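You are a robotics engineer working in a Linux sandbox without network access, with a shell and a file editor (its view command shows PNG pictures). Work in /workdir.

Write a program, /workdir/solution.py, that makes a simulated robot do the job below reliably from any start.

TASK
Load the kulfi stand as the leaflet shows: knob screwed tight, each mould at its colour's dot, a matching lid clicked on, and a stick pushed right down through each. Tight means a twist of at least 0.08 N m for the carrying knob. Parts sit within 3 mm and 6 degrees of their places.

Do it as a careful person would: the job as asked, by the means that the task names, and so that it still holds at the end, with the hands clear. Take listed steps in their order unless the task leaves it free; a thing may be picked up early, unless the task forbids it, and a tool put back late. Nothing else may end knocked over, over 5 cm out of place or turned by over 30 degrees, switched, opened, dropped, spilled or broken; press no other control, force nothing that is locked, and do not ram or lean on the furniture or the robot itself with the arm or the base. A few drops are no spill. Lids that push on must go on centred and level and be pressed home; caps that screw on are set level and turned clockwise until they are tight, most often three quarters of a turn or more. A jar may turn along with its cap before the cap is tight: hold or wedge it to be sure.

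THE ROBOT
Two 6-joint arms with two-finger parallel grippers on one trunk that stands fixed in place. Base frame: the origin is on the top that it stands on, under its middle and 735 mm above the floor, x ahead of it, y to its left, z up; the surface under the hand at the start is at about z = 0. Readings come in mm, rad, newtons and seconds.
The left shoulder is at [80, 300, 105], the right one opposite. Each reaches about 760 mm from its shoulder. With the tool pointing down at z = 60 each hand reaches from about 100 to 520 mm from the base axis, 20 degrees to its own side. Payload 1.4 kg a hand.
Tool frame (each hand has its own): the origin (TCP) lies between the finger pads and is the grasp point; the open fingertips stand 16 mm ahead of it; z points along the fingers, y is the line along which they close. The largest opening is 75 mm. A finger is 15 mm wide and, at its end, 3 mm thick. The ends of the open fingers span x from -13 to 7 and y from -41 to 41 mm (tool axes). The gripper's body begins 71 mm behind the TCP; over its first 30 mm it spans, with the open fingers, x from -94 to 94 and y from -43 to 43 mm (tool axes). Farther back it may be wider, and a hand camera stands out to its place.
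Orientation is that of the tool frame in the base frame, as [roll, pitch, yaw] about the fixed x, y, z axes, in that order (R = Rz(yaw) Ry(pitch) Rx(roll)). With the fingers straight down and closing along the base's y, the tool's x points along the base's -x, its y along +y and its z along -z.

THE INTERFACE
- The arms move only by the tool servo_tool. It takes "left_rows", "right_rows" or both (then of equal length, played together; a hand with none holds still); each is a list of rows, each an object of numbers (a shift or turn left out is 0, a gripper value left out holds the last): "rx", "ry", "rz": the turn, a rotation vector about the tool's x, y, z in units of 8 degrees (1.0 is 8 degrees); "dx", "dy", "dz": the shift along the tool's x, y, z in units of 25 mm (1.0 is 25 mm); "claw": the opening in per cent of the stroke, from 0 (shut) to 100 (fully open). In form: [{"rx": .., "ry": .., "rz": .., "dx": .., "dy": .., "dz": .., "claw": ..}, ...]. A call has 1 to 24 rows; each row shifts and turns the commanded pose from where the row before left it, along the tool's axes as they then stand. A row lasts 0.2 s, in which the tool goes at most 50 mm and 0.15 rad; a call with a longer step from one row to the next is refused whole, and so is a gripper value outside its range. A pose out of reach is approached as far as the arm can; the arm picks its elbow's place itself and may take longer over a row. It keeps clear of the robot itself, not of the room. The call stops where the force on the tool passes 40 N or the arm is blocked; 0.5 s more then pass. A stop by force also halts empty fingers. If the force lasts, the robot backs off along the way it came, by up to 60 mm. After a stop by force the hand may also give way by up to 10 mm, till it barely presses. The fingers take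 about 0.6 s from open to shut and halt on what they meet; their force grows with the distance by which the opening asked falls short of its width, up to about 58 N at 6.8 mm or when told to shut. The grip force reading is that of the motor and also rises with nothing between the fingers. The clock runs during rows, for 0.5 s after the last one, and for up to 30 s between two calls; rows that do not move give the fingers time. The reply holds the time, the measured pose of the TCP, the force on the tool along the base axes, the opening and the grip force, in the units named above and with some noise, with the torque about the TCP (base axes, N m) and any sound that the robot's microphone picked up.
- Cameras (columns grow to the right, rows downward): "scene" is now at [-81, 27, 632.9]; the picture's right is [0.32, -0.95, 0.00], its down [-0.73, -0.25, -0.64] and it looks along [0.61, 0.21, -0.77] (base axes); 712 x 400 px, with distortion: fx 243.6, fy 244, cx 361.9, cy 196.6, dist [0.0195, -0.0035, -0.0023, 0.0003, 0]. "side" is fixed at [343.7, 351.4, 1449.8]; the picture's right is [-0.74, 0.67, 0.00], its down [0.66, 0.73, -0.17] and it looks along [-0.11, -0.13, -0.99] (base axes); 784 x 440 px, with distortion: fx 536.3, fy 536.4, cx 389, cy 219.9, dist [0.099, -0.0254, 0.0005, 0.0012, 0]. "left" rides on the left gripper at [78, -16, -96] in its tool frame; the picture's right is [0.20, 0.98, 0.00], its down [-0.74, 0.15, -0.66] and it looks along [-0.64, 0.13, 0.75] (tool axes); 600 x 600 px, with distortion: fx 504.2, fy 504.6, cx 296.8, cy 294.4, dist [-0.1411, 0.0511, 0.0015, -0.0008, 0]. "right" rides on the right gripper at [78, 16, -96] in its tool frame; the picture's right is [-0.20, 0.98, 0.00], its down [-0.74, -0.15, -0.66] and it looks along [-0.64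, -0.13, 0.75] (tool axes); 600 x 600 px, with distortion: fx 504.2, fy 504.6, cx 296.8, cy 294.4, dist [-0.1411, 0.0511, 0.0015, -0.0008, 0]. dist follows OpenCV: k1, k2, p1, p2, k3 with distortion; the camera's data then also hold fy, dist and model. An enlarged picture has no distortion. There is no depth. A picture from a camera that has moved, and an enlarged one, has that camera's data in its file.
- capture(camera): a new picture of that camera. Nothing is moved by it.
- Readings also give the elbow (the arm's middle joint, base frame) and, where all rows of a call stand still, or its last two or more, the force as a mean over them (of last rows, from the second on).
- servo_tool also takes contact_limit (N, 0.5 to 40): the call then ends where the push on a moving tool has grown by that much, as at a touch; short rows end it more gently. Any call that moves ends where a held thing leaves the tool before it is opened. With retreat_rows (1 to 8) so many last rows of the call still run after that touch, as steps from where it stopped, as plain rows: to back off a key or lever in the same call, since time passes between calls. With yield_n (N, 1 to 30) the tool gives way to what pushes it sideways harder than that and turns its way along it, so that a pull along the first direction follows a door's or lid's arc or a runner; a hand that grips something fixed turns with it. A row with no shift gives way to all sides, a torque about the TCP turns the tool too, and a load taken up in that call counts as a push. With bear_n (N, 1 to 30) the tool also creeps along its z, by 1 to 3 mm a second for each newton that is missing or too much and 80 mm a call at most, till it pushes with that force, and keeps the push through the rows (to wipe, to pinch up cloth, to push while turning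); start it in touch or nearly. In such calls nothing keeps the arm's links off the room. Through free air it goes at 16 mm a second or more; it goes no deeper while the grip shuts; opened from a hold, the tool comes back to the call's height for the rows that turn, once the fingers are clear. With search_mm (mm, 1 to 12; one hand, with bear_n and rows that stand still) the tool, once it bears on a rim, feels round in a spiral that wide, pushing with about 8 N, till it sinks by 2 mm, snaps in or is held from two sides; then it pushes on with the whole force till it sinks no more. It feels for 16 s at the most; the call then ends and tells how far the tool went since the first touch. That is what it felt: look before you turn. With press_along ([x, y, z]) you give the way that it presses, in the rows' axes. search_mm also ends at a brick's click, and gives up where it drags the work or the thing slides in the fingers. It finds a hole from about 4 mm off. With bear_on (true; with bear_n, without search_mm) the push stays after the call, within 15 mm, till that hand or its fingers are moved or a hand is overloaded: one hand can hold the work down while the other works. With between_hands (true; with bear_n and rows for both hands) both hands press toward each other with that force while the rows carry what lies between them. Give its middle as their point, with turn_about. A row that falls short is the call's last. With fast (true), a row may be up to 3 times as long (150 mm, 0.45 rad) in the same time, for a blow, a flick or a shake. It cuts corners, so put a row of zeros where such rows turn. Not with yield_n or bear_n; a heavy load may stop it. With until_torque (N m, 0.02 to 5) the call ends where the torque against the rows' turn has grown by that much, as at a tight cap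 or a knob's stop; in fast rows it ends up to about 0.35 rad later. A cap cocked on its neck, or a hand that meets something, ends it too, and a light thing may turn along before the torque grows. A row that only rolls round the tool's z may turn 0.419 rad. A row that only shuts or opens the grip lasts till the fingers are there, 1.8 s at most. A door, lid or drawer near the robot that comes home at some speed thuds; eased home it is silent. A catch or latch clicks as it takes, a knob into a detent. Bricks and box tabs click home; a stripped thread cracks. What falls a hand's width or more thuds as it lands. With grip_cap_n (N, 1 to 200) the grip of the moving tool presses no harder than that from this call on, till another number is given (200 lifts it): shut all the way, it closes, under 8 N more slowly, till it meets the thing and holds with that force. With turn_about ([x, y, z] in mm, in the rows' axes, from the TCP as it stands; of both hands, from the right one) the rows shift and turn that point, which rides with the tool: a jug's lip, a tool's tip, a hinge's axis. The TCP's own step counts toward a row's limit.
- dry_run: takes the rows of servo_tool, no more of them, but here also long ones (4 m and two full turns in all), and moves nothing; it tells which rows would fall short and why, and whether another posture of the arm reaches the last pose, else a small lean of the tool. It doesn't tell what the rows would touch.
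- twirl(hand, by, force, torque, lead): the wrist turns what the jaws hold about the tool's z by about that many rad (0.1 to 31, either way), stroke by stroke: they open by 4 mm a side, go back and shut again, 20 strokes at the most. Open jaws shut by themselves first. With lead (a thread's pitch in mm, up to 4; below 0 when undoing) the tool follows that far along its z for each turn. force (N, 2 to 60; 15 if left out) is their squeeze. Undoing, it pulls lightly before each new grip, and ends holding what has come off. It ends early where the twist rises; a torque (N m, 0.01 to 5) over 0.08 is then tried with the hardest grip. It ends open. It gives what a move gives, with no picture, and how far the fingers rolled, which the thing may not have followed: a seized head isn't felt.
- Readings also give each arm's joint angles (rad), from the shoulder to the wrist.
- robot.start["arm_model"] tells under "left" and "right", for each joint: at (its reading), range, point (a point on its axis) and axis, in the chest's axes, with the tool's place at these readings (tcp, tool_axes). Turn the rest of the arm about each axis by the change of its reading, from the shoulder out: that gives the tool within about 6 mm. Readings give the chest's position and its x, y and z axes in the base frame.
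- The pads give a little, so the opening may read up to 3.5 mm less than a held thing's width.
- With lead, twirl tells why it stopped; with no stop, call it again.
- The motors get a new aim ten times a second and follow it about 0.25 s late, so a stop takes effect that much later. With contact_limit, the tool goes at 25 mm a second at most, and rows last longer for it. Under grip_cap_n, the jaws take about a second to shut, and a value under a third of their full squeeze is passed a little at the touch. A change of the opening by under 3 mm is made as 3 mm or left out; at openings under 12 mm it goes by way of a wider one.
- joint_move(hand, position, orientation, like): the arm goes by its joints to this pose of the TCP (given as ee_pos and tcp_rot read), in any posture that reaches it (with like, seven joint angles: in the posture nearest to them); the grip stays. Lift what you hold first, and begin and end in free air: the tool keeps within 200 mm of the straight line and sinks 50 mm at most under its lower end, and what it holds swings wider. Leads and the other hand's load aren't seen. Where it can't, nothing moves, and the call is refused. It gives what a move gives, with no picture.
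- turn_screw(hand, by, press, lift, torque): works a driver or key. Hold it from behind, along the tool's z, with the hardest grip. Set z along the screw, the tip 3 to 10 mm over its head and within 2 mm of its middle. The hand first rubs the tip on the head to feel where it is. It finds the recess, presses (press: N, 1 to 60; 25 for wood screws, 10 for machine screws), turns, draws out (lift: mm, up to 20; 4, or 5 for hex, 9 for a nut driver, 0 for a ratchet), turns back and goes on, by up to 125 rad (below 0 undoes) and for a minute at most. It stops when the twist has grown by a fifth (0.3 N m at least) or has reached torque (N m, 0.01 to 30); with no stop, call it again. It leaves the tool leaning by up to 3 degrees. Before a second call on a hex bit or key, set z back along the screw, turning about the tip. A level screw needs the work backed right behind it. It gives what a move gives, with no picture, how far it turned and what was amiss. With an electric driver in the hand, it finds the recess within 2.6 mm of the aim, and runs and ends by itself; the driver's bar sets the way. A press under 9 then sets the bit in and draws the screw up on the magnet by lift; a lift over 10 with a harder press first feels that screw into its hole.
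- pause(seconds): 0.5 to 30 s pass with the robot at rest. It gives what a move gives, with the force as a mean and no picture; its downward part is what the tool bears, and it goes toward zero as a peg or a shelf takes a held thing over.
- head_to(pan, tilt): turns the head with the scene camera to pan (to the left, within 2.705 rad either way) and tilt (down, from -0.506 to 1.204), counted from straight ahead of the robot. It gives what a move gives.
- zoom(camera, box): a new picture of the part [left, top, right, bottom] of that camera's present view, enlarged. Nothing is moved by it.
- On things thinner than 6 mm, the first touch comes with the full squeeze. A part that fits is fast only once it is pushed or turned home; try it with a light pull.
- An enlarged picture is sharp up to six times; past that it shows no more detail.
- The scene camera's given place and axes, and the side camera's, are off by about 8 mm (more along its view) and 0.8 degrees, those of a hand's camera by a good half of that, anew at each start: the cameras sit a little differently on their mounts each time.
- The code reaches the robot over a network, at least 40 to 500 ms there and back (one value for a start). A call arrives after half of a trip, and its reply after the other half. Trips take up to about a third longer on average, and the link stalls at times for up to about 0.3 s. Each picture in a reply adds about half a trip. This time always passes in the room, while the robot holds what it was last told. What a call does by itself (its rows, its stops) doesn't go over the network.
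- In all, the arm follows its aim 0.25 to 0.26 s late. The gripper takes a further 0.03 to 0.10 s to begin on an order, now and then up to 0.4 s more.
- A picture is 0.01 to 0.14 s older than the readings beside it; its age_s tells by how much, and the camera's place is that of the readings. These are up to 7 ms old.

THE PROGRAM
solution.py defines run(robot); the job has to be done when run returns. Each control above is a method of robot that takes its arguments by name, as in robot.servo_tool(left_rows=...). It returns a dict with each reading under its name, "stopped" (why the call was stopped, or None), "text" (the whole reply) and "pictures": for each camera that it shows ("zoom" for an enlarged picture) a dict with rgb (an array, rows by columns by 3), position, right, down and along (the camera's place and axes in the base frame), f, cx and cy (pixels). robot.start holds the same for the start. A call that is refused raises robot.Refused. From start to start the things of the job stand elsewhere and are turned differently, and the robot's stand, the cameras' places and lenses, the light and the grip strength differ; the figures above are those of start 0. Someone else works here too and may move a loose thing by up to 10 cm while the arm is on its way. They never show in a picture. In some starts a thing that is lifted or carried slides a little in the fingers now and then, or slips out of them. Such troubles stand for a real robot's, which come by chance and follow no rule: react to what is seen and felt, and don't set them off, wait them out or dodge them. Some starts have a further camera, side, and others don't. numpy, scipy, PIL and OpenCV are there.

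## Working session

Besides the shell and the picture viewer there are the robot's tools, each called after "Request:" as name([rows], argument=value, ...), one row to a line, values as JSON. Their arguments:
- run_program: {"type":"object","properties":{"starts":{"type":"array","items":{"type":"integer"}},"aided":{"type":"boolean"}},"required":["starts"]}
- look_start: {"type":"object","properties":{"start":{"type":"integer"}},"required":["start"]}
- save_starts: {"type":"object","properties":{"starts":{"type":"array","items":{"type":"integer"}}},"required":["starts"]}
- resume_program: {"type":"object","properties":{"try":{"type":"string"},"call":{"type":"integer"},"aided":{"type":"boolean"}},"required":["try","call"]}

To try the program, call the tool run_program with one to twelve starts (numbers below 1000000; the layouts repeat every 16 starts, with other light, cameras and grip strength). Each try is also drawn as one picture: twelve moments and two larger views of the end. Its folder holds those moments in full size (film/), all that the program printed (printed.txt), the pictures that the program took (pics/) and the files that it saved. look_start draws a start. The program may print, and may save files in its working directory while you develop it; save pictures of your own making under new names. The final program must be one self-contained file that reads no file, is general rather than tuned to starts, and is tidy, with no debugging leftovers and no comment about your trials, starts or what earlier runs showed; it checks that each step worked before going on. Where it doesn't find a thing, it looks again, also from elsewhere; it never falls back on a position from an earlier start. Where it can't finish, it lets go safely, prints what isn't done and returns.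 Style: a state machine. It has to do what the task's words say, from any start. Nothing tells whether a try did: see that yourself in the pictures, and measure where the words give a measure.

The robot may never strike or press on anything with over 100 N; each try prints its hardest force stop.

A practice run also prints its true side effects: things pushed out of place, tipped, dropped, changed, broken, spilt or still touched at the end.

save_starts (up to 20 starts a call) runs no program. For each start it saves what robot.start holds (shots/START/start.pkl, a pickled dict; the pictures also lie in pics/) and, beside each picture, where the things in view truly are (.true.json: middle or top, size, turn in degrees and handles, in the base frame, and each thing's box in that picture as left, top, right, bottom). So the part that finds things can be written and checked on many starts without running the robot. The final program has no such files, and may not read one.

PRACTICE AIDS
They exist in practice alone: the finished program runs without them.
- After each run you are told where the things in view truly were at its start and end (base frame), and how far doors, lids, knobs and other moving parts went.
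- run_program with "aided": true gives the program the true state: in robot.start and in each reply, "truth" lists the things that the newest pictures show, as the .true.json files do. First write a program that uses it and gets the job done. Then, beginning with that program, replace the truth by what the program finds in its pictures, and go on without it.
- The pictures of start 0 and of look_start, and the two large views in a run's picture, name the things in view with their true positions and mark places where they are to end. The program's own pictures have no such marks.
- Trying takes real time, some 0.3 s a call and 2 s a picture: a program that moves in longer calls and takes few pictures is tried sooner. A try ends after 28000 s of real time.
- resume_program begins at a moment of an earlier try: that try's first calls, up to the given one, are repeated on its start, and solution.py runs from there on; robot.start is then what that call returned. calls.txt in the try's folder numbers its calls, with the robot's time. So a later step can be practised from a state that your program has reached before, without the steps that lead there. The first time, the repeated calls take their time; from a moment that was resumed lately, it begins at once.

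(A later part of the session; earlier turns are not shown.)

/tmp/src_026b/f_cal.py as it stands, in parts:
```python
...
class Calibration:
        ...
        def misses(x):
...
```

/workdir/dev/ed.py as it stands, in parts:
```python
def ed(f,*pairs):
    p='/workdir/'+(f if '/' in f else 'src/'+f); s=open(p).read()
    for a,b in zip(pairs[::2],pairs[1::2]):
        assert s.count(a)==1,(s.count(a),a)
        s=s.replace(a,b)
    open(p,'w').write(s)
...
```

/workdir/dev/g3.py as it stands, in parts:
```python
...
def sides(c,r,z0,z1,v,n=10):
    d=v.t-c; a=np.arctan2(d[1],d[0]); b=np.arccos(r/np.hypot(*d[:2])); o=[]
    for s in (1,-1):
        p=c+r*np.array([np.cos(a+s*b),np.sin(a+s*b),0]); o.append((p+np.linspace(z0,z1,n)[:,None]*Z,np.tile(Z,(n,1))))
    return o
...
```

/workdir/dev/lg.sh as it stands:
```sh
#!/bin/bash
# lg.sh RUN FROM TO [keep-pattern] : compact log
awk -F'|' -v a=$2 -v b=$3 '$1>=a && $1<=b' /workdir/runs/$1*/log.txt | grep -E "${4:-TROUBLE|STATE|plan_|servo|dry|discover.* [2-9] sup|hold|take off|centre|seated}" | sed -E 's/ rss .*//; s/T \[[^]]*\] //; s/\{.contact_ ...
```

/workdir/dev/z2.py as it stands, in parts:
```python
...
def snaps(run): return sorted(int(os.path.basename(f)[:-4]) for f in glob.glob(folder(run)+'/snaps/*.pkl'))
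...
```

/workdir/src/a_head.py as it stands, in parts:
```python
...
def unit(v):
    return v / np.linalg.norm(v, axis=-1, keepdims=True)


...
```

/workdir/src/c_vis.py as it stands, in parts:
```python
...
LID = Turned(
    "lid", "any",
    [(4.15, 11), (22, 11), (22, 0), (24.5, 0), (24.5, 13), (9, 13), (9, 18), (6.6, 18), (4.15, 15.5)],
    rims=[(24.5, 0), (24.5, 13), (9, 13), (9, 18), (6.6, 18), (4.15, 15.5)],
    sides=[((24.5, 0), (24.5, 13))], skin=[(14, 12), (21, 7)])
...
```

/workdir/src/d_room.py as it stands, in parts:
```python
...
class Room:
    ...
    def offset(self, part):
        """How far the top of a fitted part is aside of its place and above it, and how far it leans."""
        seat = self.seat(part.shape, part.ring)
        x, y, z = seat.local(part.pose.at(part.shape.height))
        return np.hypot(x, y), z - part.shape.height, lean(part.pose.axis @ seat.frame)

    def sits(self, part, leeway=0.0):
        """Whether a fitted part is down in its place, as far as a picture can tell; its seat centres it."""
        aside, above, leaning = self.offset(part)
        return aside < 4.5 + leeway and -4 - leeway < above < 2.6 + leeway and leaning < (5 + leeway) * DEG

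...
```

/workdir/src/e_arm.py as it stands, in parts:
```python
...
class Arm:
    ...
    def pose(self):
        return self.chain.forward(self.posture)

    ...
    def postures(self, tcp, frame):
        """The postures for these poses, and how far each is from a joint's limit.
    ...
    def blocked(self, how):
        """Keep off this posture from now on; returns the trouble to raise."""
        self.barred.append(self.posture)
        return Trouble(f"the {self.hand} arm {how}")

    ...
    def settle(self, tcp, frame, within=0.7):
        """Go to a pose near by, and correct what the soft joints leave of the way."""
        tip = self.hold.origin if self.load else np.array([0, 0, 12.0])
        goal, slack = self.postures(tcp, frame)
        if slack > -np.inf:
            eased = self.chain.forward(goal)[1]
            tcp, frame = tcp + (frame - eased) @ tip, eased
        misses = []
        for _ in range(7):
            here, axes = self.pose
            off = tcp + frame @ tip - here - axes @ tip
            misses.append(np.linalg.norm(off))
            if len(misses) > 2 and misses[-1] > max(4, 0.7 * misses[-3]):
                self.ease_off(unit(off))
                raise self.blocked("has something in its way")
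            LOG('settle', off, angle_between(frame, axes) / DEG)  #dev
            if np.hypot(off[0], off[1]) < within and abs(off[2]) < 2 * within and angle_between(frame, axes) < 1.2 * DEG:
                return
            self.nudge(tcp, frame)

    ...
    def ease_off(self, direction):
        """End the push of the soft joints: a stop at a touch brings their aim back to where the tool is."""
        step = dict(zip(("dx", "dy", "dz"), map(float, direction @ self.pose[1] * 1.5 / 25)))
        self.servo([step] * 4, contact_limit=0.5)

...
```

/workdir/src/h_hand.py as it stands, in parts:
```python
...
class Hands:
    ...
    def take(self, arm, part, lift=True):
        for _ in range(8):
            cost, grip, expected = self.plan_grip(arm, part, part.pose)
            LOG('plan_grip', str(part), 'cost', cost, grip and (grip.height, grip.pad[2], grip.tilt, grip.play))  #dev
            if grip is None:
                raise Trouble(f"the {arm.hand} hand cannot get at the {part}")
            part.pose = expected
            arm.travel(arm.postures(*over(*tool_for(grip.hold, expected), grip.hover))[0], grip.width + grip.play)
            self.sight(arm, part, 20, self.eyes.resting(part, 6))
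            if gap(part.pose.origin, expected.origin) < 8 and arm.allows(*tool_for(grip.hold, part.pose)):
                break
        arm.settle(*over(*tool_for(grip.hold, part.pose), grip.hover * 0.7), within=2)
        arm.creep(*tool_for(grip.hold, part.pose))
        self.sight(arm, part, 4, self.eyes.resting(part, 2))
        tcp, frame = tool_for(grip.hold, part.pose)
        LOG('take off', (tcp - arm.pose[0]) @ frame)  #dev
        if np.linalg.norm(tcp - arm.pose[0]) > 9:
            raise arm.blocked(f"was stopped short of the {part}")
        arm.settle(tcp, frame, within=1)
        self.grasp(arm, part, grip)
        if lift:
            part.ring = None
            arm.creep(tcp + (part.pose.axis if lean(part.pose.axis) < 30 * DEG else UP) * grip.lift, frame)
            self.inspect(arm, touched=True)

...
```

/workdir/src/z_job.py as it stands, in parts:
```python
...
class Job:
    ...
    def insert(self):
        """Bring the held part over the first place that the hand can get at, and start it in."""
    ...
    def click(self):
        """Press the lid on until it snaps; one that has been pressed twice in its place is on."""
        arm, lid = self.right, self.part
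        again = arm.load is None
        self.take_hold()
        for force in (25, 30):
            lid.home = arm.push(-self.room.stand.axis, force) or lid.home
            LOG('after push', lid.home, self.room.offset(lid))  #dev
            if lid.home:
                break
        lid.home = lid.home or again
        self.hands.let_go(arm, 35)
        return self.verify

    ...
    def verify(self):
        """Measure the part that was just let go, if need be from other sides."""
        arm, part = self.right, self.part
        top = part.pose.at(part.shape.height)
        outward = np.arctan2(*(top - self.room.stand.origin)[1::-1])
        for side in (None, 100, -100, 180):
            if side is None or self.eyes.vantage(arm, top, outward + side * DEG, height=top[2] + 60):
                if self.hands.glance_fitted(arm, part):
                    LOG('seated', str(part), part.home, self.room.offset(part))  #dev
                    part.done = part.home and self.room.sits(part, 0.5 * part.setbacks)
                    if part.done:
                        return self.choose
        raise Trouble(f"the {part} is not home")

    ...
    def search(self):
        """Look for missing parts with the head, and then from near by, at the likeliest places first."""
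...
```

```bash
cd /workdir; dev/lg.sh 031_start80 818 862 'servo|TROUBLE|plan_|take off|hold|centre|seated|after push|STATE|audit' 170 | cut -c1-170; dev/lg.sh 031_start88 788 850 'settle|servo l|TROUBLE|plan_|take off|hold|see pink' 130 | cut -c1-130
```

```text
818|1599 hold [-1.03 -0.17 10.66] [-12.07 0.18 -56.01]
818|1599 centre 0 [-0.91 -0.32 13.73] 0.21
819|1602 servo r 4 c22 [341.6, -172.0, 117.5] F [-2.0, -0.2, -0.4] o 47.7 34.7 
820|1602 hold [-1.07 -0.18 10.71] [-12.03 0.18 -56.02]
820|1602 centre 1 [ 0.71 -0.04 3.92] 0.27
820|1602 STATE choose
820|1602 STATE click
821|1605 servo r 8 {'bear_n': 25, 'press_along': [0.21181051747525245, -0.008503548847179456, 0.9772737560908226]} [341.1, -172.3, 113.5] F [-0.6, 0.3, 21.6] o 48.0 35.7 
822|1606 servo r 4 c0.5 [336.6, -173.4, 117.5] F [-0.5, 0.7, 1.9] o 48.0 35.4 stopped in row 2 (right hand): the force on the tool changed by as muc stopped in row 2 (rig
822|1606 after push False (5.068606416926596, 3.724797008810352, 0.05206249864531144)
823|1609 servo r 8 {'bear_n': 30, 'press_along': [0.2154658636504765, -0.05475526027946732, 0.9749750371538118]} [340.4, -172.4, 110.8] F [-4.0, -1.3, 23.5] o 48.0 35.7 
824|1610 servo r 4 c0.5 [336.1, -173.9, 116.0] F [-0.5, -0.3, 1.5] o 48.0 36.4 stopped in row 2 (right hand): the force on the tool changed by as muc stopped in row 2 (ri
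824|1610 after push False (5.651440694006675, 2.2309992614417595, 0.11318946570484002)
825|1612 servo r 1 [338.4, -173.0, 115.3] F [-0.2, -0.4, 0.0] o 60.9 0.0 
826|1614 servo r 8 c22 [340.3, -171.9, 148.0] F [-0.8, -0.7, -0.9] o 60.9 0.1 
826|1614 STATE verify
827|1614 seated orange lid False (0.0777088217071288, 2.3216893529766303, 0.005375617716910585)
828|1617 servo r 6 [323.2, -175.2, 168.3] F [-1.0, -0.5, -2.4] o 75.0 0.0 
829|1620 servo r 10 [316.1, -193.2, 202.4] F [-6.2, -0.5, -5.4] o 75.0 0.0 
830|1622 servo r 6 [326.4, -193.1, 197.6] F [5.6, 0.0, 4.7] o 75.0 0.1 
831|1622 seated orange lid False (0.27390877753624737, 2.1023271571310076, 0.004743011197318209)
832|1629 servo r 24 [325.4, -197.5, 177.5] F [1.7, 0.4, 1.5] o 75.0 0.0 
833|1630 servo r 2 [331.2, -204.6, 174.4] F [1.5, 0.5, 1.2] o 75.0 0.1 
834|1630 seated orange lid False (0.20278986668764196, 2.002352025897739, 0.006870023499479127)
835|1636 servo r 19 [266.6, -205.8, 191.4] F [5.8, -0.4, 4.3] o 75.0 0.1 
836|1641 servo r 19 [320.7, -181.1, 177.6] F [-5.9, -2.5, -5.8] o 75.0 0.0 
837|1641 seated orange lid False (0.43569054978895994, 2.104115401052617, 0.0011476735276804253)
837|1641 TROUBLE the orange lid is not home
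837|1641 STATE recover
838|1643 servo r 3 c22 [321.1, -181.1, 187.2] F [-2.4, -0.4, -1.9] o 75.0 0.0 
839|1649 servo r 24 [238.6, -412.2, 202.2] F [2.4, -0.7, 2.4] o 75.0 0.1 
840|1650 servo r 2 [232.4, -421.4, 203.6] F [1.5, -0.8, 1.8] o 75.0 0.1 
841|1650 STATE check
842|1654 servo r 11 [261.9, -131.8, 212.6] F [-2.1, -6.1, -4.7] o 75.0 0.1 
844|1658 servo r 9 [241.8, -168.9, 214.7] F [1.2, 1.5, 2.5] o 75.0 0.0 
846|1662 servo r 9 [281.9, -167.2, 213.5] F [-3.7, -0.4, -4.8] o 75.0 0.1 
847|1662 audit pink lid 2 (0.06660051312425262, -0.2795894006789368, 0.004054935690489916)
847|1662 audit green lid 1 (1.524957225744247, 0.47505102853595105, 0.000528265688523275)
847|1662 audit orange mould 2 (2.5124200449476484, -0.519117995535666, 0.021027186525190877)
847|1662 audit green mould 2 (1.6258341493758377, -0.8508354960255247, 0.017802448910340222)
847|1662 audit orange lid 2 (0.12301402377526055, 1.8309188792409188, 0.0011408087943487156)
847|1662 audit knob 3 (0.9505023063225541, -0.3911918201690625, 0.006728125467998354)
847|1662 STATE choose
847|1662 STATE click
847|1662 plan_grip orange lid cost 46.79 (7.5, 12.5, 12, 14)
848|1667 servo r 12 [287.5, -174.4, 205.4] F [2.1, 0.9, 1.4] o 63.6 0.1 
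849|1670 servo r 12 [340.5, -171.9, 159.5] F [0.1, -0.3, 0.9] o 63.6 0.1 
852|1673 servo r 3 [342.4, -173.2, 145.7] F [6.6, 2.8, 4.1] o 63.6 0.0 
853|1676 servo r 7 c22 [342.1, -175.4, 116.0] F [2.5, 0.9, 0.7] o 63.6 0.1 
854|1676 take off [ 1.43 1.42 -2.37]
855|1678 servo r 1 [342.6, -174.4, 117.6] F [3.5, 1.8, 1.9] o 63.6 0.1 
856|1679 servo r 1 [342.3, -173.7, 117.7] F [1.4, -0.7, -0.1] o 63.6 0.0 
857|1681 servo r 1 {'grip_cap_n': 40} [342.6, -173.8, 118.9] F [-0.8, -0.8, 1.1] o 47.7 34.3 
858|1683 servo r 8 {'bear_n': 25, 'press_along': [0.21359514115080197, -0.0021858019427563142, 0.9769198216571447]} [342.3, -173.7, 115.4] F [1.2, -1.1, 20.9] o 47.7 34.4
859|1685 servo r 4 c0.5 [340.1, -175.5, 117.8] F [0.4, -0.7, 0.2] o 47.7 34.2 stopped in row 2 (right hand): the force on the tool changed by as muc stopped in row 2 (rig
859|1685 after push True (3.4874256496568496, 2.621137448624907, 0.04642475750866102)
860|1686 servo r 1 [341.5, -175.0, 117.8] F [-0.9, -0.7, 0.9] o 60.7 0.0 
861|1689 servo r 8 c22 [343.0, -174.1, 150.1] F [-2.3, -0.9, -1.2] o 60.7 0.1 
861|1689 STATE verify
862|1689 seated orange lid True (1.9043500406623943, 0.38741980576510926, 0.002930027744676425)
862|1689 STATE choose
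862|1689 STATE fetch
789|1419 plan_grip pink lid cost 586.24 (7, 12.5, -60, 14)
790|1423 servo l 12 [166.9, 329.5, 68.8] F [0.3, 0.4, 1.0] o 62.9 0.0 
791|1423 see pink lid True sup 0.92 [172.95 337.31 13.43] lean 23.62 d [ 2.03 -0.76 2.03]
792|1423 settle [ 0.96 1.25 -9.17] 2.16
793|1425 servo l 3 [166.2, 330.1, 61.5] F [0.6, 0.2, 0.5] o 62.9 0.1 
793|1425 settle [ 2.2 0.29 -2.23] 0.65
794|1426 servo l 1 [167.6, 330.5, 59.6] F [2.7, 0.8, 0.3] o 62.9 0.0 
794|1426 settle [ 0.85 -0.08 -0.31] 0.85
795|1429 servo l 7 c22 [170.1, 332.7, 35.4] F [-1.9, -0.1, 4.2] o 62.7 0.0 
796|1429 see pink lid True sup 0.97 [174.03 337.26 12.77] lean 23.63 d [ 1.07 -0.08 -0.67]
796|1429 take off [-2.11 0.91 3.6 ]
796|1429 settle [-0.14 1.64 -3.92] 0.58
797|1430 servo l 1 [170.0, 332.9, 34.9] F [-3.1, -0.7, 8.6] o 62.7 0.0 
797|1430 settle [ 0.5 1.22 -3.69] 0.87
798|1432 servo l 1 [170.4, 332.7, 34.6] F [-2.8, 0.6, 13.5] o 62.7 0.1 
798|1432 settle [ 0.15 1.44 -3.39] 1.11
799|1433 servo l 1 [170.6, 332.3, 35.1] F [-2.6, 0.0, 15.6] o 62.7 0.0 
800|1434 servo l 4 c0.5 [167.0, 331.0, 39.5] F [0.0, -1.0, 0.9] o 62.9 0.1 stopped in row 2 (left hand): the force on the tool cha
800|1434 TROUBLE the left arm has something in its way
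801|1437 servo l 13 c22 [169.2, 331.4, 91.8] F [-0.4, -0.5, -1.5] o 62.9 0.0 
802|1441 servo l 12 [222.6, 417.6, 201.9] F [3.2, 1.3, 4.1] o 62.9 0.0 
809|1451 see pink lid True sup 0.87 [ 344.51 -112.4 97.63] lean 0.07 d [ 0.9 -1.22 0.63]
809|1451 see pink lid True sup 0.85 [ 343.58 -111.21 97.05] lean 0.13 d [-0.03 -0.04 0.05]
810|1457 plan_grip pink lid cost 750.97 (7, 12.5, -54, 14)
811|1461 servo l 12 [173.7, 327.9, 73.0] F [-0.2, 0.8, 0.8] o 62.9 0.1 
812|1461 see pink lid True sup 0.92 [172.65 337.48 13.63] lean 23.62 d [-1.38 0.24 0.86]
813|1461 settle [ -7.39 3.16 -13.35] 1.29
814|1464 servo l 3 [164.3, 330.2, 59.9] F [-2.0, -0.5, 2.7] o 62.9 0.0 
814|1464 settle [ 2.53 0.53 -0.56] 0.38
815|1465 servo l 1 [164.2, 330.1, 59.8] F [-0.8, -0.3, 0.6] o 62.9 0.1 
815|1465 settle [ 2.65 0.63 -0.46] 0.5
816|1466 servo l 1 [165.6, 331.6, 59.6] F [-2.3, -1.7, -2.6] o 62.9 0.1 
816|1466 settle [ 1.2 -0.92 -0.25] 0.28
817|1468 servo l 7 c22 [170.5, 334.0, 33.1] F [-0.3, -1.1, 3.3] o 62.9 0.0 
818|1468 see pink lid True sup 0.96 [173.63 337.05 12.8 ] lean 23.59 d [ 0.99 -0.44 -0.82]
818|1468 take off [ 0.85 -0.51 2.53]
818|1468 settle [-2.07 0.34 -1.74] 0.28
819|1470 servo l 1 [170.4, 334.1, 33.0] F [4.6, -1.4, 5.4] o 62.7 0.0 
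819|1470 settle [-1.61 -0.1 -1.84] 0.31
820|1471 servo l 1 [163.4, 334.9, 31.9] F [3.1, -1.5, -0.7] o 62.9 0.0 
821|1472 servo l 4 c0.5 [162.4, 334.6, 32.7] F [-0.3, 0.0, 0.0] o 62.9 0.0 stopped in row 2 (left hand): the force on the tool cha
821|1472 TROUBLE the left arm has something in its way
822|1476 servo l 17 c22 [163.0, 334.4, 107.9] F [0.3, 0.2, -1.9] o 62.9 0.1 
823|1480 servo l 11 [222.2, 418.2, 202.1] F [2.4, -0.9, 1.9] o 62.9 0.0 
830|1490 see pink lid True sup 0.87 [ 344.57 -112.33 97.74] lean 0.04 d [ 0.95 -1.23 0.69]
830|1490 see pink lid True sup 0.86 [ 343.6 -111.12 97.08] lean 0.08 d [-0.02 -0.02 0.03]
831|1496 plan_grip pink lid cost 758.17 (7, 12.5, -54, 8)
832|1499 servo l 11 [174.0, 330.9, 73.0] F [-0.6, 0.6, 0.8] o 57.9 0.2 
833|1499 see pink lid True sup 0.92 [172.26 337.52 13.32] lean 23.43 d [-1.35 0.51 0.53]
834|1499 settle [ -6.99 2.18 -13.26] 1.64
835|1502 servo l 3 [165.9, 332.5, 60.9] F [0.8, 0.1, 0.8] o 57.9 0.1 
835|1502 settle [ 1.7 0.16 -1.47] 0.37
836|1504 servo l 7 c22 [168.0, 334.7, 31.7] F [-1.5, -0.3, 1.3] o 57.8 0.1 
837|1504 see pink lid True sup 0.97 [173.24 337.51 12.78] lean 23.4 d [ 0.99 -0.03 -0.54]
837|1504 take off [-0.82 0.59 -0.39]
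837|1504 settle [ 1.01 0.48 -0.04] 0.34
838|1506 servo l 1 [168.1, 334.6, 31.8] F [-2.1, -1.1, 0.2] o 57.9 0.0 
838|1506 settle [ 0.9 0.41 -0.43] 0.46
839|1508 servo l 1 {'grip_cap_n': 40} [167.6, 335.4, 32.0] F [-1.8, -0.8, 0.2] o 47.8 37.4 
840|1510 servo l 8 c22 [156.0, 334.5, 59.0] F [-0.1, 0.1, -0.6] o 47.8 37.5 
841|1510 see pink lid True sup 0.94 [161.54 336.57 40.49] lean 23.69 d [ 0.37 -0.6 -0.02]
841|1510 hold [-1.33 -0.53 12.22] [ 46.47 -0.41 -33.52]
841|1510 plan_rest 25 22.2
842|1514 servo l 10 [187.0, 147.1, 68.3] F [4.1, -2.6, 0.6] o 47.8 37.9 
843|1516 servo l 5 [162.8, 77.6, 52.7] F [-5.8, 5.7, -1.9] o 47.8 37.8 
844|1516 see pink lid True sup 0.96 [164.76 71.08 29.94] lean 24.88 d [ 0.09 0.2 -0.39]
844|1516 hold [-1.6 -0.32 12.52] [ 46.48 -0.46 -33.51]
844|1516 settle [ -1.15 -0.8 -13.02] 0.27
845|1518 servo l 3 [162.7, 75.3, 41.8] F [1.0, -0.1, 0.8] o 47.8 37.7 
845|1518 settle [-0.89 1.39 -2.61] 0.29
846|1519 servo l 1 [161.4, 77.3, 38.2] F [1.7, -1.1, 0.4] o 47.8 37.6 
846|1519 settle [ 0.45 -0.7 1.01] 0.15
847|1520 servo l 3 c22 [161.8, 76.2, 35.3] F [0.8, 0.9, 2.3] o 47.8 37.6 
848|1522 servo l 1 [161.5, 76.3, 34.0] F [0.1, 1.0, 0.9] o 61.0 0.1 
849|1524 servo l 9 c22 [162.1, 75.2, 67.8] F [0.3, 0.6, -1.1] o 61.0 0.0 
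850|1524 see pink lid True sup 0.94 [160.83 69.85 2.36] lean 1.5 d [ -2.76 0.12 -10.05]
```

```bash
cd /workdir; cat > dev/b2.py <<'EOF'
import glob,re,numpy as np,collections
R=collections.defaultdict(list); P=[]
for f in sorted(glob.glob('/workdir/runs/03[01]_start*/log.txt')):
    for l in open(f):
        m=re.search(r'seated (?:\w+ )?(lid|mould|stick|knob) (True|False) \((.*)\)',l)
        if m: R[m[1],m[2]].append([float(x) for x in m[3].split(',')])
        m=re.search(r"bear_n': (25|30).*F \[(.*?)\]",l)
        if m: P.append((int(m[1]),float(m[2].split(',')[2]),'snap' in l or 'click' in l,f[-20:-8],l.split('|')[0]))
for k,v in R.items():
    v=np.array(v); print(k,len(v),'aside',np.percentile(v[:,0],[50,90,100]).round(1),'above',np.percentile(v[:,1],[0,2,10,50,90,98,100]).round(1),'lean',np.degrees(np.percentile(v[:,2],[50,90,100])).round(1))
print(len(P),np.percentile([p[1] for p in P],[0,10,50,90,100]),[p for p in P if not p[2]])
EOF
python3 dev/b2.py; grep -h "^821|" runs/031_start80/log.txt | head -3
```

```text
('knob', 'True') 18 aside [1.3 1.8 1.9] above [-1.6 -1.5 -1.2 -0.7 -0.4 -0.4 -0.4] lean [0.5 0.6 0.7]
('mould', 'True') 108 aside [1.  1.6 2.2] above [-1.6 -1.  -0.8 -0.3  0.1  0.4  0.5] lean [0.8 1.1 1.5]
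('lid', 'True') 108 aside [1.  2.  2.9] above [-0.2  0.1  0.3  0.8  1.2  1.4  1.4] lean [0.4 0.6 0.9]
('stick', 'True') 108 aside [0.9 2.  3.6] above [-3.6 -2.3 -1.4 -0.3  0.3  1.   1.1] lean [0.3 0.5 1. ]
('lid', 'False') 4 aside [0.2 0.4 0.4] above [2.  2.  2.  2.1 2.3 2.3 2.3] lean [0.3 0.4 0.4]
('stick', 'False') 4 aside [1.8 2.5 2.6] above [-1.9 -1.9 -1.9  0.5  7.1  8.6  9. ] lean [0.4 1.  1.3]
110 [17.9  19.7  21.85 24.1  26.  ] [(25, 21.6, False, '/031_start80', '821'), (30, 23.5, False, '/031_start80', '823')]
821|1605    servo r 8 {'bear_n': 25, 'press_along': [0.21181051747525245, -0.008503548847179456, 0.9772737560908226]} [341.1, -172.3, 113.5] F [-0.6, 0.3, 21.6] T [-0.18, 0.3, -0.1] o 48.0 35.7  
```

```bash
cd /workdir; python3 - <<'EOF'
import sys; sys.path.insert(0,'dev')
from ed import *
ed('src/e_arm.py','''        """Go to a pose near by, and correct what the soft joints leave of the way."""
''','''        """Go to a pose near by, and correct what the soft joints leave of the way.

        If the hand comes to rest on something just above the pose, it stays there.
        """
''','''            misses.append(np.linalg.norm(off))
            if len(misses) > 2 and misses[-1] > max(4, 0.7 * misses[-3]):
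                self.ease_off(unit(off))
                raise self.blocked("has something in its way")
''','''            misses.append(off)
            last = np.linalg.norm(misses[-3:], axis=1)
            if len(last) > 2 and last[2] > 0.7 * last[0]:
                if last[2] > 4.5:
                    self.ease_off(unit(off))
                    raise self.blocked("has something in its way")
                if np.max(misses[-3:], 0)[2] < -max(1.7, 2 * within - 0.3):
                    return
''')
ed('src/h_hand.py','''        if np.linalg.norm(tcp - arm.pose[0]) > 9:
            raise arm.blocked(f"was stopped short of the {part}")
        arm.settle(tcp, frame, within=1)
''','''        miss = np.linalg.norm(tcp - arm.pose[0])
        if miss > 9:
            raise arm.blocked(f"was stopped short of the {part}")
        if miss > 4.5 or arm.postures(tcp, frame)[1] > -np.inf:
            arm.settle(tcp, frame, within=1)
''')
ed('src/z_job.py','''        """Press the lid on until it snaps; one that has been pressed twice in its place is on."""
        arm, lid = self.right, self.part
        again = arm.load is None
''','''        """Press the lid on until it snaps."""
        arm, lid = self.right, self.part
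''','''        lid.home = lid.home or again
''','',
'''        """Measure the part that was just let go, if need be from other sides."""
''','''        """Measure the part that was just let go, if need be from other sides; a lid that lies flush has snapped."""
''',
'''                    part.done = part.home and self.room.sits(part, 0.5 * part.setbacks)
''','''                    leeway = 0.5 * part.setbacks
                    flush = part.shape is LID and self.room.offset(part)[1] < 1 + leeway
                    part.done = (part.home or flush) and self.room.sits(part, leeway)
''')
EOF
grep -n "\.home" src/*.py; sed -n '/def settle/,/def nudge/p' src/e_arm.py
```

```text
src/d_room.py:15:        self.ring, self.done, self.lost, self.home = None, False, True, False
src/g_look.py:115:                part.ring, part.home = None, False
src/z_job.py:264:                knob.home = True
src/z_job.py:281:        self.part.home = True
src/z_job.py:289:            lid.home = arm.push(-self.room.stand.axis, force) or lid.home
src/z_job.py:290:            LOG('after push', lid.home, self.room.offset(lid))  #dev
src/z_job.py:291:            if lid.home:
src/z_job.py:311:        stick.home, stick.pose = above < 3.5 + stick.setbacks, seat.raised(max(above, 0))
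src/z_job.py:322:                    LOG('seated', str(part), part.home, self.room.offset(part))  #dev
src/z_job.py:325:                    part.done = (part.home or flush) and self.room.sits(part, leeway)
    def settle(self, tcp, frame, within=0.7):
        """Go to a pose near by, and correct what the soft joints leave of the way.

        If the hand comes to rest on something just above the pose, it stays there.
        """
        tip = self.hold.origin if self.load else np.array([0, 0, 12.0])
        goal, slack = self.postures(tcp, frame)
        if slack > -np.inf:
            eased = self.chain.forward(goal)[1]
            tcp, frame = tcp + (frame - eased) @ tip, eased
        misses = []
        for _ in range(7):
            here, axes = self.pose
            off = tcp + frame @ tip - here - axes @ tip
            misses.append(off)
            last = np.linalg.norm(misses[-3:], axis=1)
            if len(last) > 2 and last[2] > 0.7 * last[0]:
                if last[2] > 4.5:
                    self.ease_off(unit(off))
                    raise self.blocked("has something in its way")
                if np.max(misses[-3:], 0)[2] < -max(1.7, 2 * within - 0.3):
                    return
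            LOG('settle', off, angle_between(frame, axes) / DEG)  #dev
            if np.hypot(off[0], off[1]) < within and abs(off[2]) < 2 * within and angle_between(frame, axes) < 1.2 * DEG:
                return
            self.nudge(tcp, frame)

    def nudge(self, tcp, frame):
```

```bash
cd /workdir; python3 - <<'EOF'
import sys; sys.path.insert(0,'dev')
from ed import *
ed('src/e_arm.py','< -max(1.7, 2 * within - 0.3):','< -1.7:')
EOF
cat src/a_head.py src/b_kin.py src/f_cal.py; cat build.py; python3 build.py final; awk 'length>120' solution.py | wc -l; wc solution.py
```

```text
"""Load the kulfi stand: knob, moulds, lids and sticks, in the leaflet's order.

Both arms are first calibrated against the stand with their hand cameras. The left hand
brings moulds and lids to a free spot of the table, and the right hand fits them.
Every part is measured by fitting its outline to a picture: before it is taken, while it
is held, and after it is let go. Lengths are in mm and angles in rad, in the base frame.
"""
from contextlib import suppress
from dataclasses import dataclass, replace
from itertools import product

import cv2
import numpy as np
from scipy.optimize import least_squares
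from scipy.spatial.transform import Rotation

UP = np.array([0.0, 0.0, 1.0])
DEG = np.pi / 180
FLAVOURS = ["pink", "green", "orange"]
# Hue and its leeway in degrees, the least saturation and the least brightness.
TINTS = {"pink": (335, 34, 0.09, 0.1), "green": (108, 46, 0.08, 0.1), "orange": (29, 21, 0.22, 0.1),
         "full pink": (338, 24, 0.38, 0.25), "full green": (106, 28, 0.36, 0.15), "full orange": (25, 14, 0.62, 0.33),
         "wood": (34, 18, 0.22, 0.2), "table": (210, 30, 0.06, 0.1)}
GREY = np.array([1.02, 1.0, 0.96])      # the boards' colour, by which the cameras are balanced

BOARD = 12.0            # top of the two boards
HOLDER = 42.0           # top of the mould rack and of the stick block
DECK = 63.0             # the stand's plate with the dots and rings
POST_TOP = 141.8        # end of the stand's threaded stud
KNOB_SEAT = 130.3       # shoulder that the knob is screwed down on
MOULD_SEAT = 18.0       # foot of a mould in the stand
LID_SEAT = 80.0         # a lid's lower edge over the foot of its mould
STICK_SEAT = 25.5       # a stick's lower end over the foot of its mould
DOT_CIRCLE = 29.0
RING_CIRCLE = 66.0
POST = 6                # the knob's place, numbered after the six rings


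class Trouble(Exception):
    """A step did not work; the job goes on after a fresh look."""


# ---------------------------------------------------------------- geometry

def unit(v):
    return v / np.linalg.norm(v, axis=-1, keepdims=True)


def turn(vector):
    return Rotation.from_rotvec(np.reshape(vector, (-1, 3))).as_matrix().reshape(np.shape(vector) + (3,))


def heading(angle):
    """Level unit vectors at these azimuths."""
    return np.stack([np.cos(angle), np.sin(angle), np.zeros_like(angle)], -1)


def lean(axis):
    """The angle between an axis and the vertical."""
    return float(np.arccos(np.clip(axis[2], -1, 1)))


def swing(a, b):
    """The shortest rotation that takes direction a to direction b."""
    normal = np.cross(a, b)
    size = np.linalg.norm(normal)
    if size < 1e-9:
        return np.eye(3) if a @ b > 0 else np.diag([1.0, -1.0, -1.0])
    return turn(normal / size * np.arctan2(size, a @ b))


def tool_frame(azimuth, tilt):
    """Tool axes with a level closing line and fingers that lean by tilt toward the azimuth."""
    azimuth, tilt = np.broadcast_arrays(np.asarray(azimuth, float), np.asarray(tilt, float))
    ahead, sin, cos = heading(azimuth), np.sin(tilt)[..., None], np.cos(tilt)[..., None]
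    x, z = -ahead * cos - UP * sin, ahead * sin - UP * cos
    return np.stack([x, np.cross(z, x), z], -1)


def angle_between(a, b):
    """The angle of the rotation between two sets of axes."""
    return np.arccos(np.clip(((a * b).sum((-2, -1)) - 1) / 2, -1, 1))


def gap(a, b):
    """The level distance between two points."""
    return float(np.hypot(a[0] - b[0], a[1] - b[1]))


# ---------------------------------------------------------------- kinematics

class Chain:
    """The six joints of an arm as turns about z, y, y, y, x and z from a square posture."""

    JOINTS = [0, 1, 3, 4, 5, 6]
    SQUARE = np.array([0, 0, 1, 1, 1, 0]) * np.pi / 2
    AXES = np.eye(3)[[2, 1, 1, 1, 0, 2]]
    TOOL = np.diag([-1.0, 1.0, -1.0])

    def __init__(self, model, chest):
        points = np.array(model["point"])[self.JOINTS] + chest
        axes = unit(np.array(model["axis"])[self.JOINTS])
        tcp = np.array(model["tcp"]) + chest
        for i, change in enumerate(self.SQUARE - np.array(model["at"])[self.JOINTS]):
            rotation = turn(axes[i] * change)
            tcp = rotation @ (tcp - points[i]) + points[i]
            points[i + 1:] = (points[i + 1:] - points[i]) @ rotation.T + points[i]
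            axes[i + 1:] = axes[i + 1:] @ rotation.T
        self.signs = np.sign((axes * self.AXES).sum(1))
        limits = self.angles(np.array(model["range"]).T)
        self.low, self.high = limits.min(0), limits.max(0)
        self.base = points[0] * [1, 1, 0]
        wrist = np.array([points[5, 0], self.base[1], points[4, 2]])
        self.hand = self.TOOL @ (tcp - wrist)
        # The joints in the arm's plane, as complex numbers: outward + 1j * upward.
        plane = [complex(p[0] - self.base[0], p[2]) for p in (*points[1:4], wrist)]
        self.shoulder, self.links = plane[0], np.diff(plane)

    def angles(self, readings):
        return (np.asarray(readings)[..., self.JOINTS] - self.SQUARE) * self.signs

    def forward(self, q):
        """The TCP and tool axes for one posture or an array of postures."""
        q = np.asarray(q)
        frame = np.eye(3)
        for axis, angle in zip((0, 1, 4, 5), (q[..., 0], q[..., 1:4].sum(-1), q[..., 4], q[..., 5])):
            frame = frame @ turn(angle[..., None] * self.AXES[axis])
        frame = frame @ self.TOOL
        return self.joints(q)[..., 3, :] + frame @ self.hand, frame

    def joints(self, q):
        """Shoulder, elbow, the wrist's two joints, and the far end of the wrist's motor."""
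        links = np.r_[self.links, 55.0] * np.exp(-1j * np.cumsum(q[..., 1:4], -1)[..., [0, 1, 2, 2]])
        plane = self.shoulder + np.cumsum(np.concatenate([0 * links[..., :1], links], -1), -1)
        return self.base + heading(q[..., :1]) * plane.real[..., None] + UP * plane.imag[..., None]

    def inverse(self, tcp, frame):
        """The elbow-up posture for each pose; NaN where the arm is too short."""
        wrist = tcp - frame @ self.hand - self.base
        yaw = np.arctan2(wrist[..., 1], wrist[..., 0])
        m = turn(-yaw[..., None] * UP) @ frame @ self.TOOL
        pitch = np.arctan2(m[..., 0, 2], m[..., 2, 2])
        reach = (np.hypot(wrist[..., 0], wrist[..., 1]) + 1j * wrist[..., 2]
                 - self.links[2] * np.exp(-1j * pitch) - self.shoulder)
        upper, fore = np.abs(self.links[:2])
        with np.errstate(invalid="ignore"):
            bend = np.arccos((np.abs(reach) ** 2 - upper ** 2 - fore ** 2) / (2 * upper * fore))
        elbow = bend + np.angle(self.links[1] / self.links[0])
        shoulder = np.angle((self.links[0] + self.links[1] * np.exp(-1j * elbow)) * reach.conj())
        return np.stack([yaw, shoulder, elbow, pitch - shoulder - elbow,
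                         np.arcsin(np.clip(-m[..., 1, 2], -1, 1)),
                         np.arctan2(m[..., 1, 0], m[..., 1, 1])], -1)

    def slack(self, q):
        """How far each posture is from the nearest joint limit; negative beyond it."""
        return np.nan_to_num(np.minimum(q - self.low, self.high - q), nan=-9).min(-1)


# ---------------------------------------------------------------- calibration

class Calibration:
    """Finds the errors of both arms and of the head from sightings of things that stood still."""

    def __init__(self, room, cameras):
        self.room, self.cameras = room, cameras
        self.sightings, self.tips = [], []

    def add_fingers(self, arm):
        """Note where the hand camera sees its own open fingertips."""
        tool = Pose(*arm.pose)
        view = arm.look(tool.at(8), 100)
        view.hides = None
        pose = best_fit(view, FINGERS, tool, (4, 4, 0.1 * DEG, 0.1 * DEG))
        SHOW(view, [(FINGERS, pose)], f'fingers {tool.local(pose.origin)}', None, tool)  #dev
        if pose.support > 0.75:
            self.tips.append((arm, (pose.origin - view.eye) @ view.frame))

    def add_stand(self, view, pose):
        """Note a fit of the stand, and the camera's colour cast on the board round it."""
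        self.add(view, STAND, pose)
        board = pose.world(circle(104, BOARD - DECK, 90)[0])
        colours = sample(view.rgb, view.project(board[view.shows(board)])) + 1.0
        if len(colours) > 30:
            view.source[0].balance = GREY / np.median(colours / colours[:, 1:2], 0)

    def add(self, view, landmark, pose):
        """Note a free fit of the stand or of an upright part."""
        if landmark is not STAND and (pose.support < 0.65 or lean(pose.axis) > 6 * DEG):
            return
        point = pose.origin if landmark is STAND else pose.at(landmark.shape.height * 0.9)
        self.sightings.append((*view.source, landmark, (point - view.eye) @ view.frame, view.frame.T @ pose.frame))

    def solve(self, level_spread=20.0):
        """level_spread is how closely the parts are held to the height of the table or a board."""
        parts = list(dict.fromkeys(s[2] for s in self.sightings if s[2] is not STAND))
        spread = np.concatenate([camera.SPREAD for camera in self.cameras])
        bounds = np.cumsum([len(camera.SPREAD) for camera in self.cameras])
        stand = self.room.stand
        first = np.r_[np.concatenate([camera.errors for camera in self.cameras]) / spread,
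                      stand.origin[:2], np.arctan2(stand.frame[1, 0], stand.frame[0, 0]) / DEG,
                      np.ravel([part.pose.origin for part in parts])]
        groups = []
        for camera in self.cameras:
            own = [s for s in self.sightings if s[0] is camera]
            if own:
                states = [s[1] for s in own]
                state = np.array(states) if isinstance(camera, Arm) else tuple(map(np.array, zip(*states)))
                index = np.array([len(parts) if s[2] is STAND else parts.index(s[2]) for s in own])
                groups.append((camera, state, index, np.array([s[3] for s in own]), np.array([s[4] for s in own])))
        heights = np.array([part.shape.height * 0.9 for part in parts] + [0.0])

        def unpack(x):
            errors = dict(zip(self.cameras, np.split(x[:bounds[-1]] * spread, bounds[:-1])))
            x0, y0, yaw = x[bounds[-1]:bounds[-1] + 3]
            feet = np.vstack([x[bounds[-1] + 3:].reshape(-1, 3), [x0, y0, DECK]])
            return errors, feet, turn(UP * yaw * DEG)

        def misses(x):
            errors, feet, axes = unpack(x)
            levels = feet[:-1, 2]
            terms = [x[:bounds[-1]], (levels - np.where(levels > BOARD / 2, BOARD, 0)) / level_spread]
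            for camera, state, index, seen, seen_axes in groups:
                eyes, frames = camera.camera(state, errors[camera])
                off = np.einsum("ni,nij->nj", (feet + heights[:, None] * UP)[index] - eyes, frames) - seen
                reach = np.linalg.norm(seen, axis=1, keepdims=True)
                deep = (off * seen / reach).sum(1, keepdims=True)
                terms += [(off - deep * seen / reach) / (0.2 + 0.001 * reach), deep / (0.2 + 0.005 * reach)]
                whole = index == len(parts)
                if whole.any():
                    twist = Rotation.from_matrix(frames[whole] @ seen_axes[whole] @ axes.T).as_rotvec()
                    terms.append(twist / (0.0008 * DEG * reach[whole]))
            terms += [(arm.lens(errors[arm]).local(np.zeros(3)) - seen) / [0.2, 0.3, 0.7] for arm, seen in self.tips]
            return np.concatenate([term.ravel() for term in terms])

        def robust(x):
            terms = misses(x)
            data = terms[bounds[-1]:]
            return np.r_[terms[:bounds[-1]], data / (1 + (data / 2) ** 2) ** 0.25]

        solution = least_squares(robust, first, method="lm", max_nfev=40 * len(first))
        errors, feet, axes = unpack(solution.x)
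        for camera in self.cameras:
            camera.correct(errors[camera])
        for part, foot in zip(parts, feet):
            part.pose = upright(foot)
        self.room.stand = Pose(feet[-1], axes)
        LOG('calib n', len(self.sightings), 'rms', np.sqrt(np.mean(misses(solution.x)[bounds[-1]:] ** 2)), 'stand', feet[-1], *[np.r_[e[:9] / DEG, e[9:]].round(1) if len(e) > 6 else '' for e in errors.values()], 'levels', feet[:-1, 2].round(1))  #dev


import glob,sys,re,os
def text(final=False,resume=()):
    s=''.join(open(f).read() for f in sorted(glob.glob('/workdir/src/*.py')))
    if final: return ''.join(l for l in s.splitlines(True) if not l.rstrip().endswith('#dev'))
    return s+open('/workdir/dev/devpart.py').read()+(open(os.environ['EXP']).read() if os.environ.get('EXP') else '')+f'RESUME = {resume!r}\n'+''.join(f'{k} = {os.environ.get(k,"")!r}\n' for k in ('STOP','DROP','BEGIN'))
def resume(a):
    return (sorted(glob.glob(f'/workdir/runs/{a[0]}*'))[0],int(a[1]),int(a[2]) if len(a)>2 else 0) if a else ()
if __name__=='__main__':
    a=sys.argv[1:]
    s=text(True) if a==['final'] else text(False,resume(a))
    compile(s,'solution.py','exec'); open('/workdir/solution.py','w').write(s); print(len(s.splitlines()),'lines')
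2340 lines
15
  2340  14604 119591 solution.py
```

```bash
cd /workdir && ls && wc -l src/*.py solution.py && awk 'length>120 {print FILENAME": "FNR": "length}' src/*.py | head -40
```

```text
build.py
cache
dev
pics
replay.py
runs
shots
solution.py
src
start0
    89 src/a_head.py
    69 src/b_kin.py
   465 src/c_vis.py
   144 src/d_room.py
   370 src/e_arm.py
    91 src/f_cal.py
   396 src/g_look.py
   342 src/h_hand.py
   404 src/z_job.py
  2340 solution.py
  4710 total
src/c_vis.py: 91: 128
src/e_arm.py: 173: 126
src/e_arm.py: 342: 121
src/f_cal.py: 89: 250
src/g_look.py: 11: 125
src/g_look.py: 55: 122
src/g_look.py: 56: 134
src/g_look.py: 65: 152
src/g_look.py: 222: 124
src/g_look.py: 295: 122
src/g_look.py: 308: 121
src/g_look.py: 386: 126
src/h_hand.py: 36: 123
src/h_hand.py: 106: 123
src/z_job.py: 79: 122
src/z_job.py: 83: 124
src/z_job.py: 172: 122
```

```bash
cd /workdir && cat build.py && awk 'length>120 {print FNR": "$0}' solution.py
```

```text
import glob,sys,re,os
def text(final=False,resume=()):
    s=''.join(open(f).read() for f in sorted(glob.glob('/workdir/src/*.py')))
    if final: return ''.join(l for l in s.splitlines(True) if not l.rstrip().endswith('#dev'))
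    return s+open('/workdir/dev/devpart.py').read()+(open(os.environ['EXP']).read() if os.environ.get('EXP') else '')+f'RESUME = {resume!r}\n'+''.join(f'{k} = {os.environ.get(k,"")!r}\n' for k in ('STOP','DROP','BEGIN'))
def resume(a):
    return (sorted(glob.glob(f'/workdir/runs/{a[0]}*'))[0],int(a[1]),int(a[2]) if len(a)>2 else 0) if a else ()
if __name__=='__main__':
    a=sys.argv[1:]
    s=text(True) if a==['final'] else text(False,resume(a))
    compile(s,'solution.py','exec'); open('/workdir/solution.py','w').write(s); print(len(s.splitlines()),'lines')
249:                 masks[name] = np.clip((width - off) / 6, 0, 1) * np.clip((saturation - palest) / 0.12, 0, 1) * (value > darkest)
939:         own = np.linalg.norm([hand - shoulder - share * upper, (np.abs(hand - self.chain.base) - self.FOOT).clip(0)], axis=-1)
1107:             if np.hypot(off[0], off[1]) < within and abs(off[2]) < 2 * within and angle_between(frame, axes) < 1.2 * DEG:
1235:     tilt, height, count = {LID: (25, 19, 8), MOULD: (83.5, 22, 24), KNOB: (72, 17, 16), STICK: (90, HOLDER + 3.5, 48)}[shape]
1278:                 whole = best_fit(view, Lines(lines.values(), point), guess, (2.5, 1.5, 0.05 * DEG, 0.4 * DEG), enough=0.6)
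1279:                 moves = {thing: best_fit(view, piece, whole, (1, 0.4, (0.05 if thing is STAND else 0.3) * DEG, 0.1 * DEG), enough=0.6)
1441:         steep = [np.flatnonzero(view.covers(cells + 25 * UP, -60) & (unit(view.eye - cells)[:, 2] > 0.5)) for view in views]
1514:             return found if found.support > 0.72 and sample(self.explained(view, shape), core[4:]).mean() < 0.55 else None
1527:             if shape is STICK and not (fallen(pose) and count > 2 or any(self.shows_end(*w) for w in witnesses.items())):
1604:         unseen = [shape.height for shape in COUNTS if self.missing(shape) > 0 and (shape is not STICK or arm.hand == "right")]
1650:         found.append(replace(usual, height=height, width=width, pad=(0, 0, depth), play=play, tilt=side * tilt, cost=cost))
1720:                     tips = tcp[:, None] + np.array([[0, 1, 0], [0, -1, 0]]) * (opening / 2 + 2) @ frames.transpose(0, 2, 1)
2023:         """A sort key that puts first what is held, has not failed, is half fitted, is easy to reach, or is in the way."""
2027:         return part not in (self.left.load, self.right.load), part.setbacks // 2, part.ring is None, cramped, not in_the_way
2116:                                            (35, 290, 20), (55, 170, 45), (65, 210, -20), (10, 220, 60), (-45, 130, -60))),
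```

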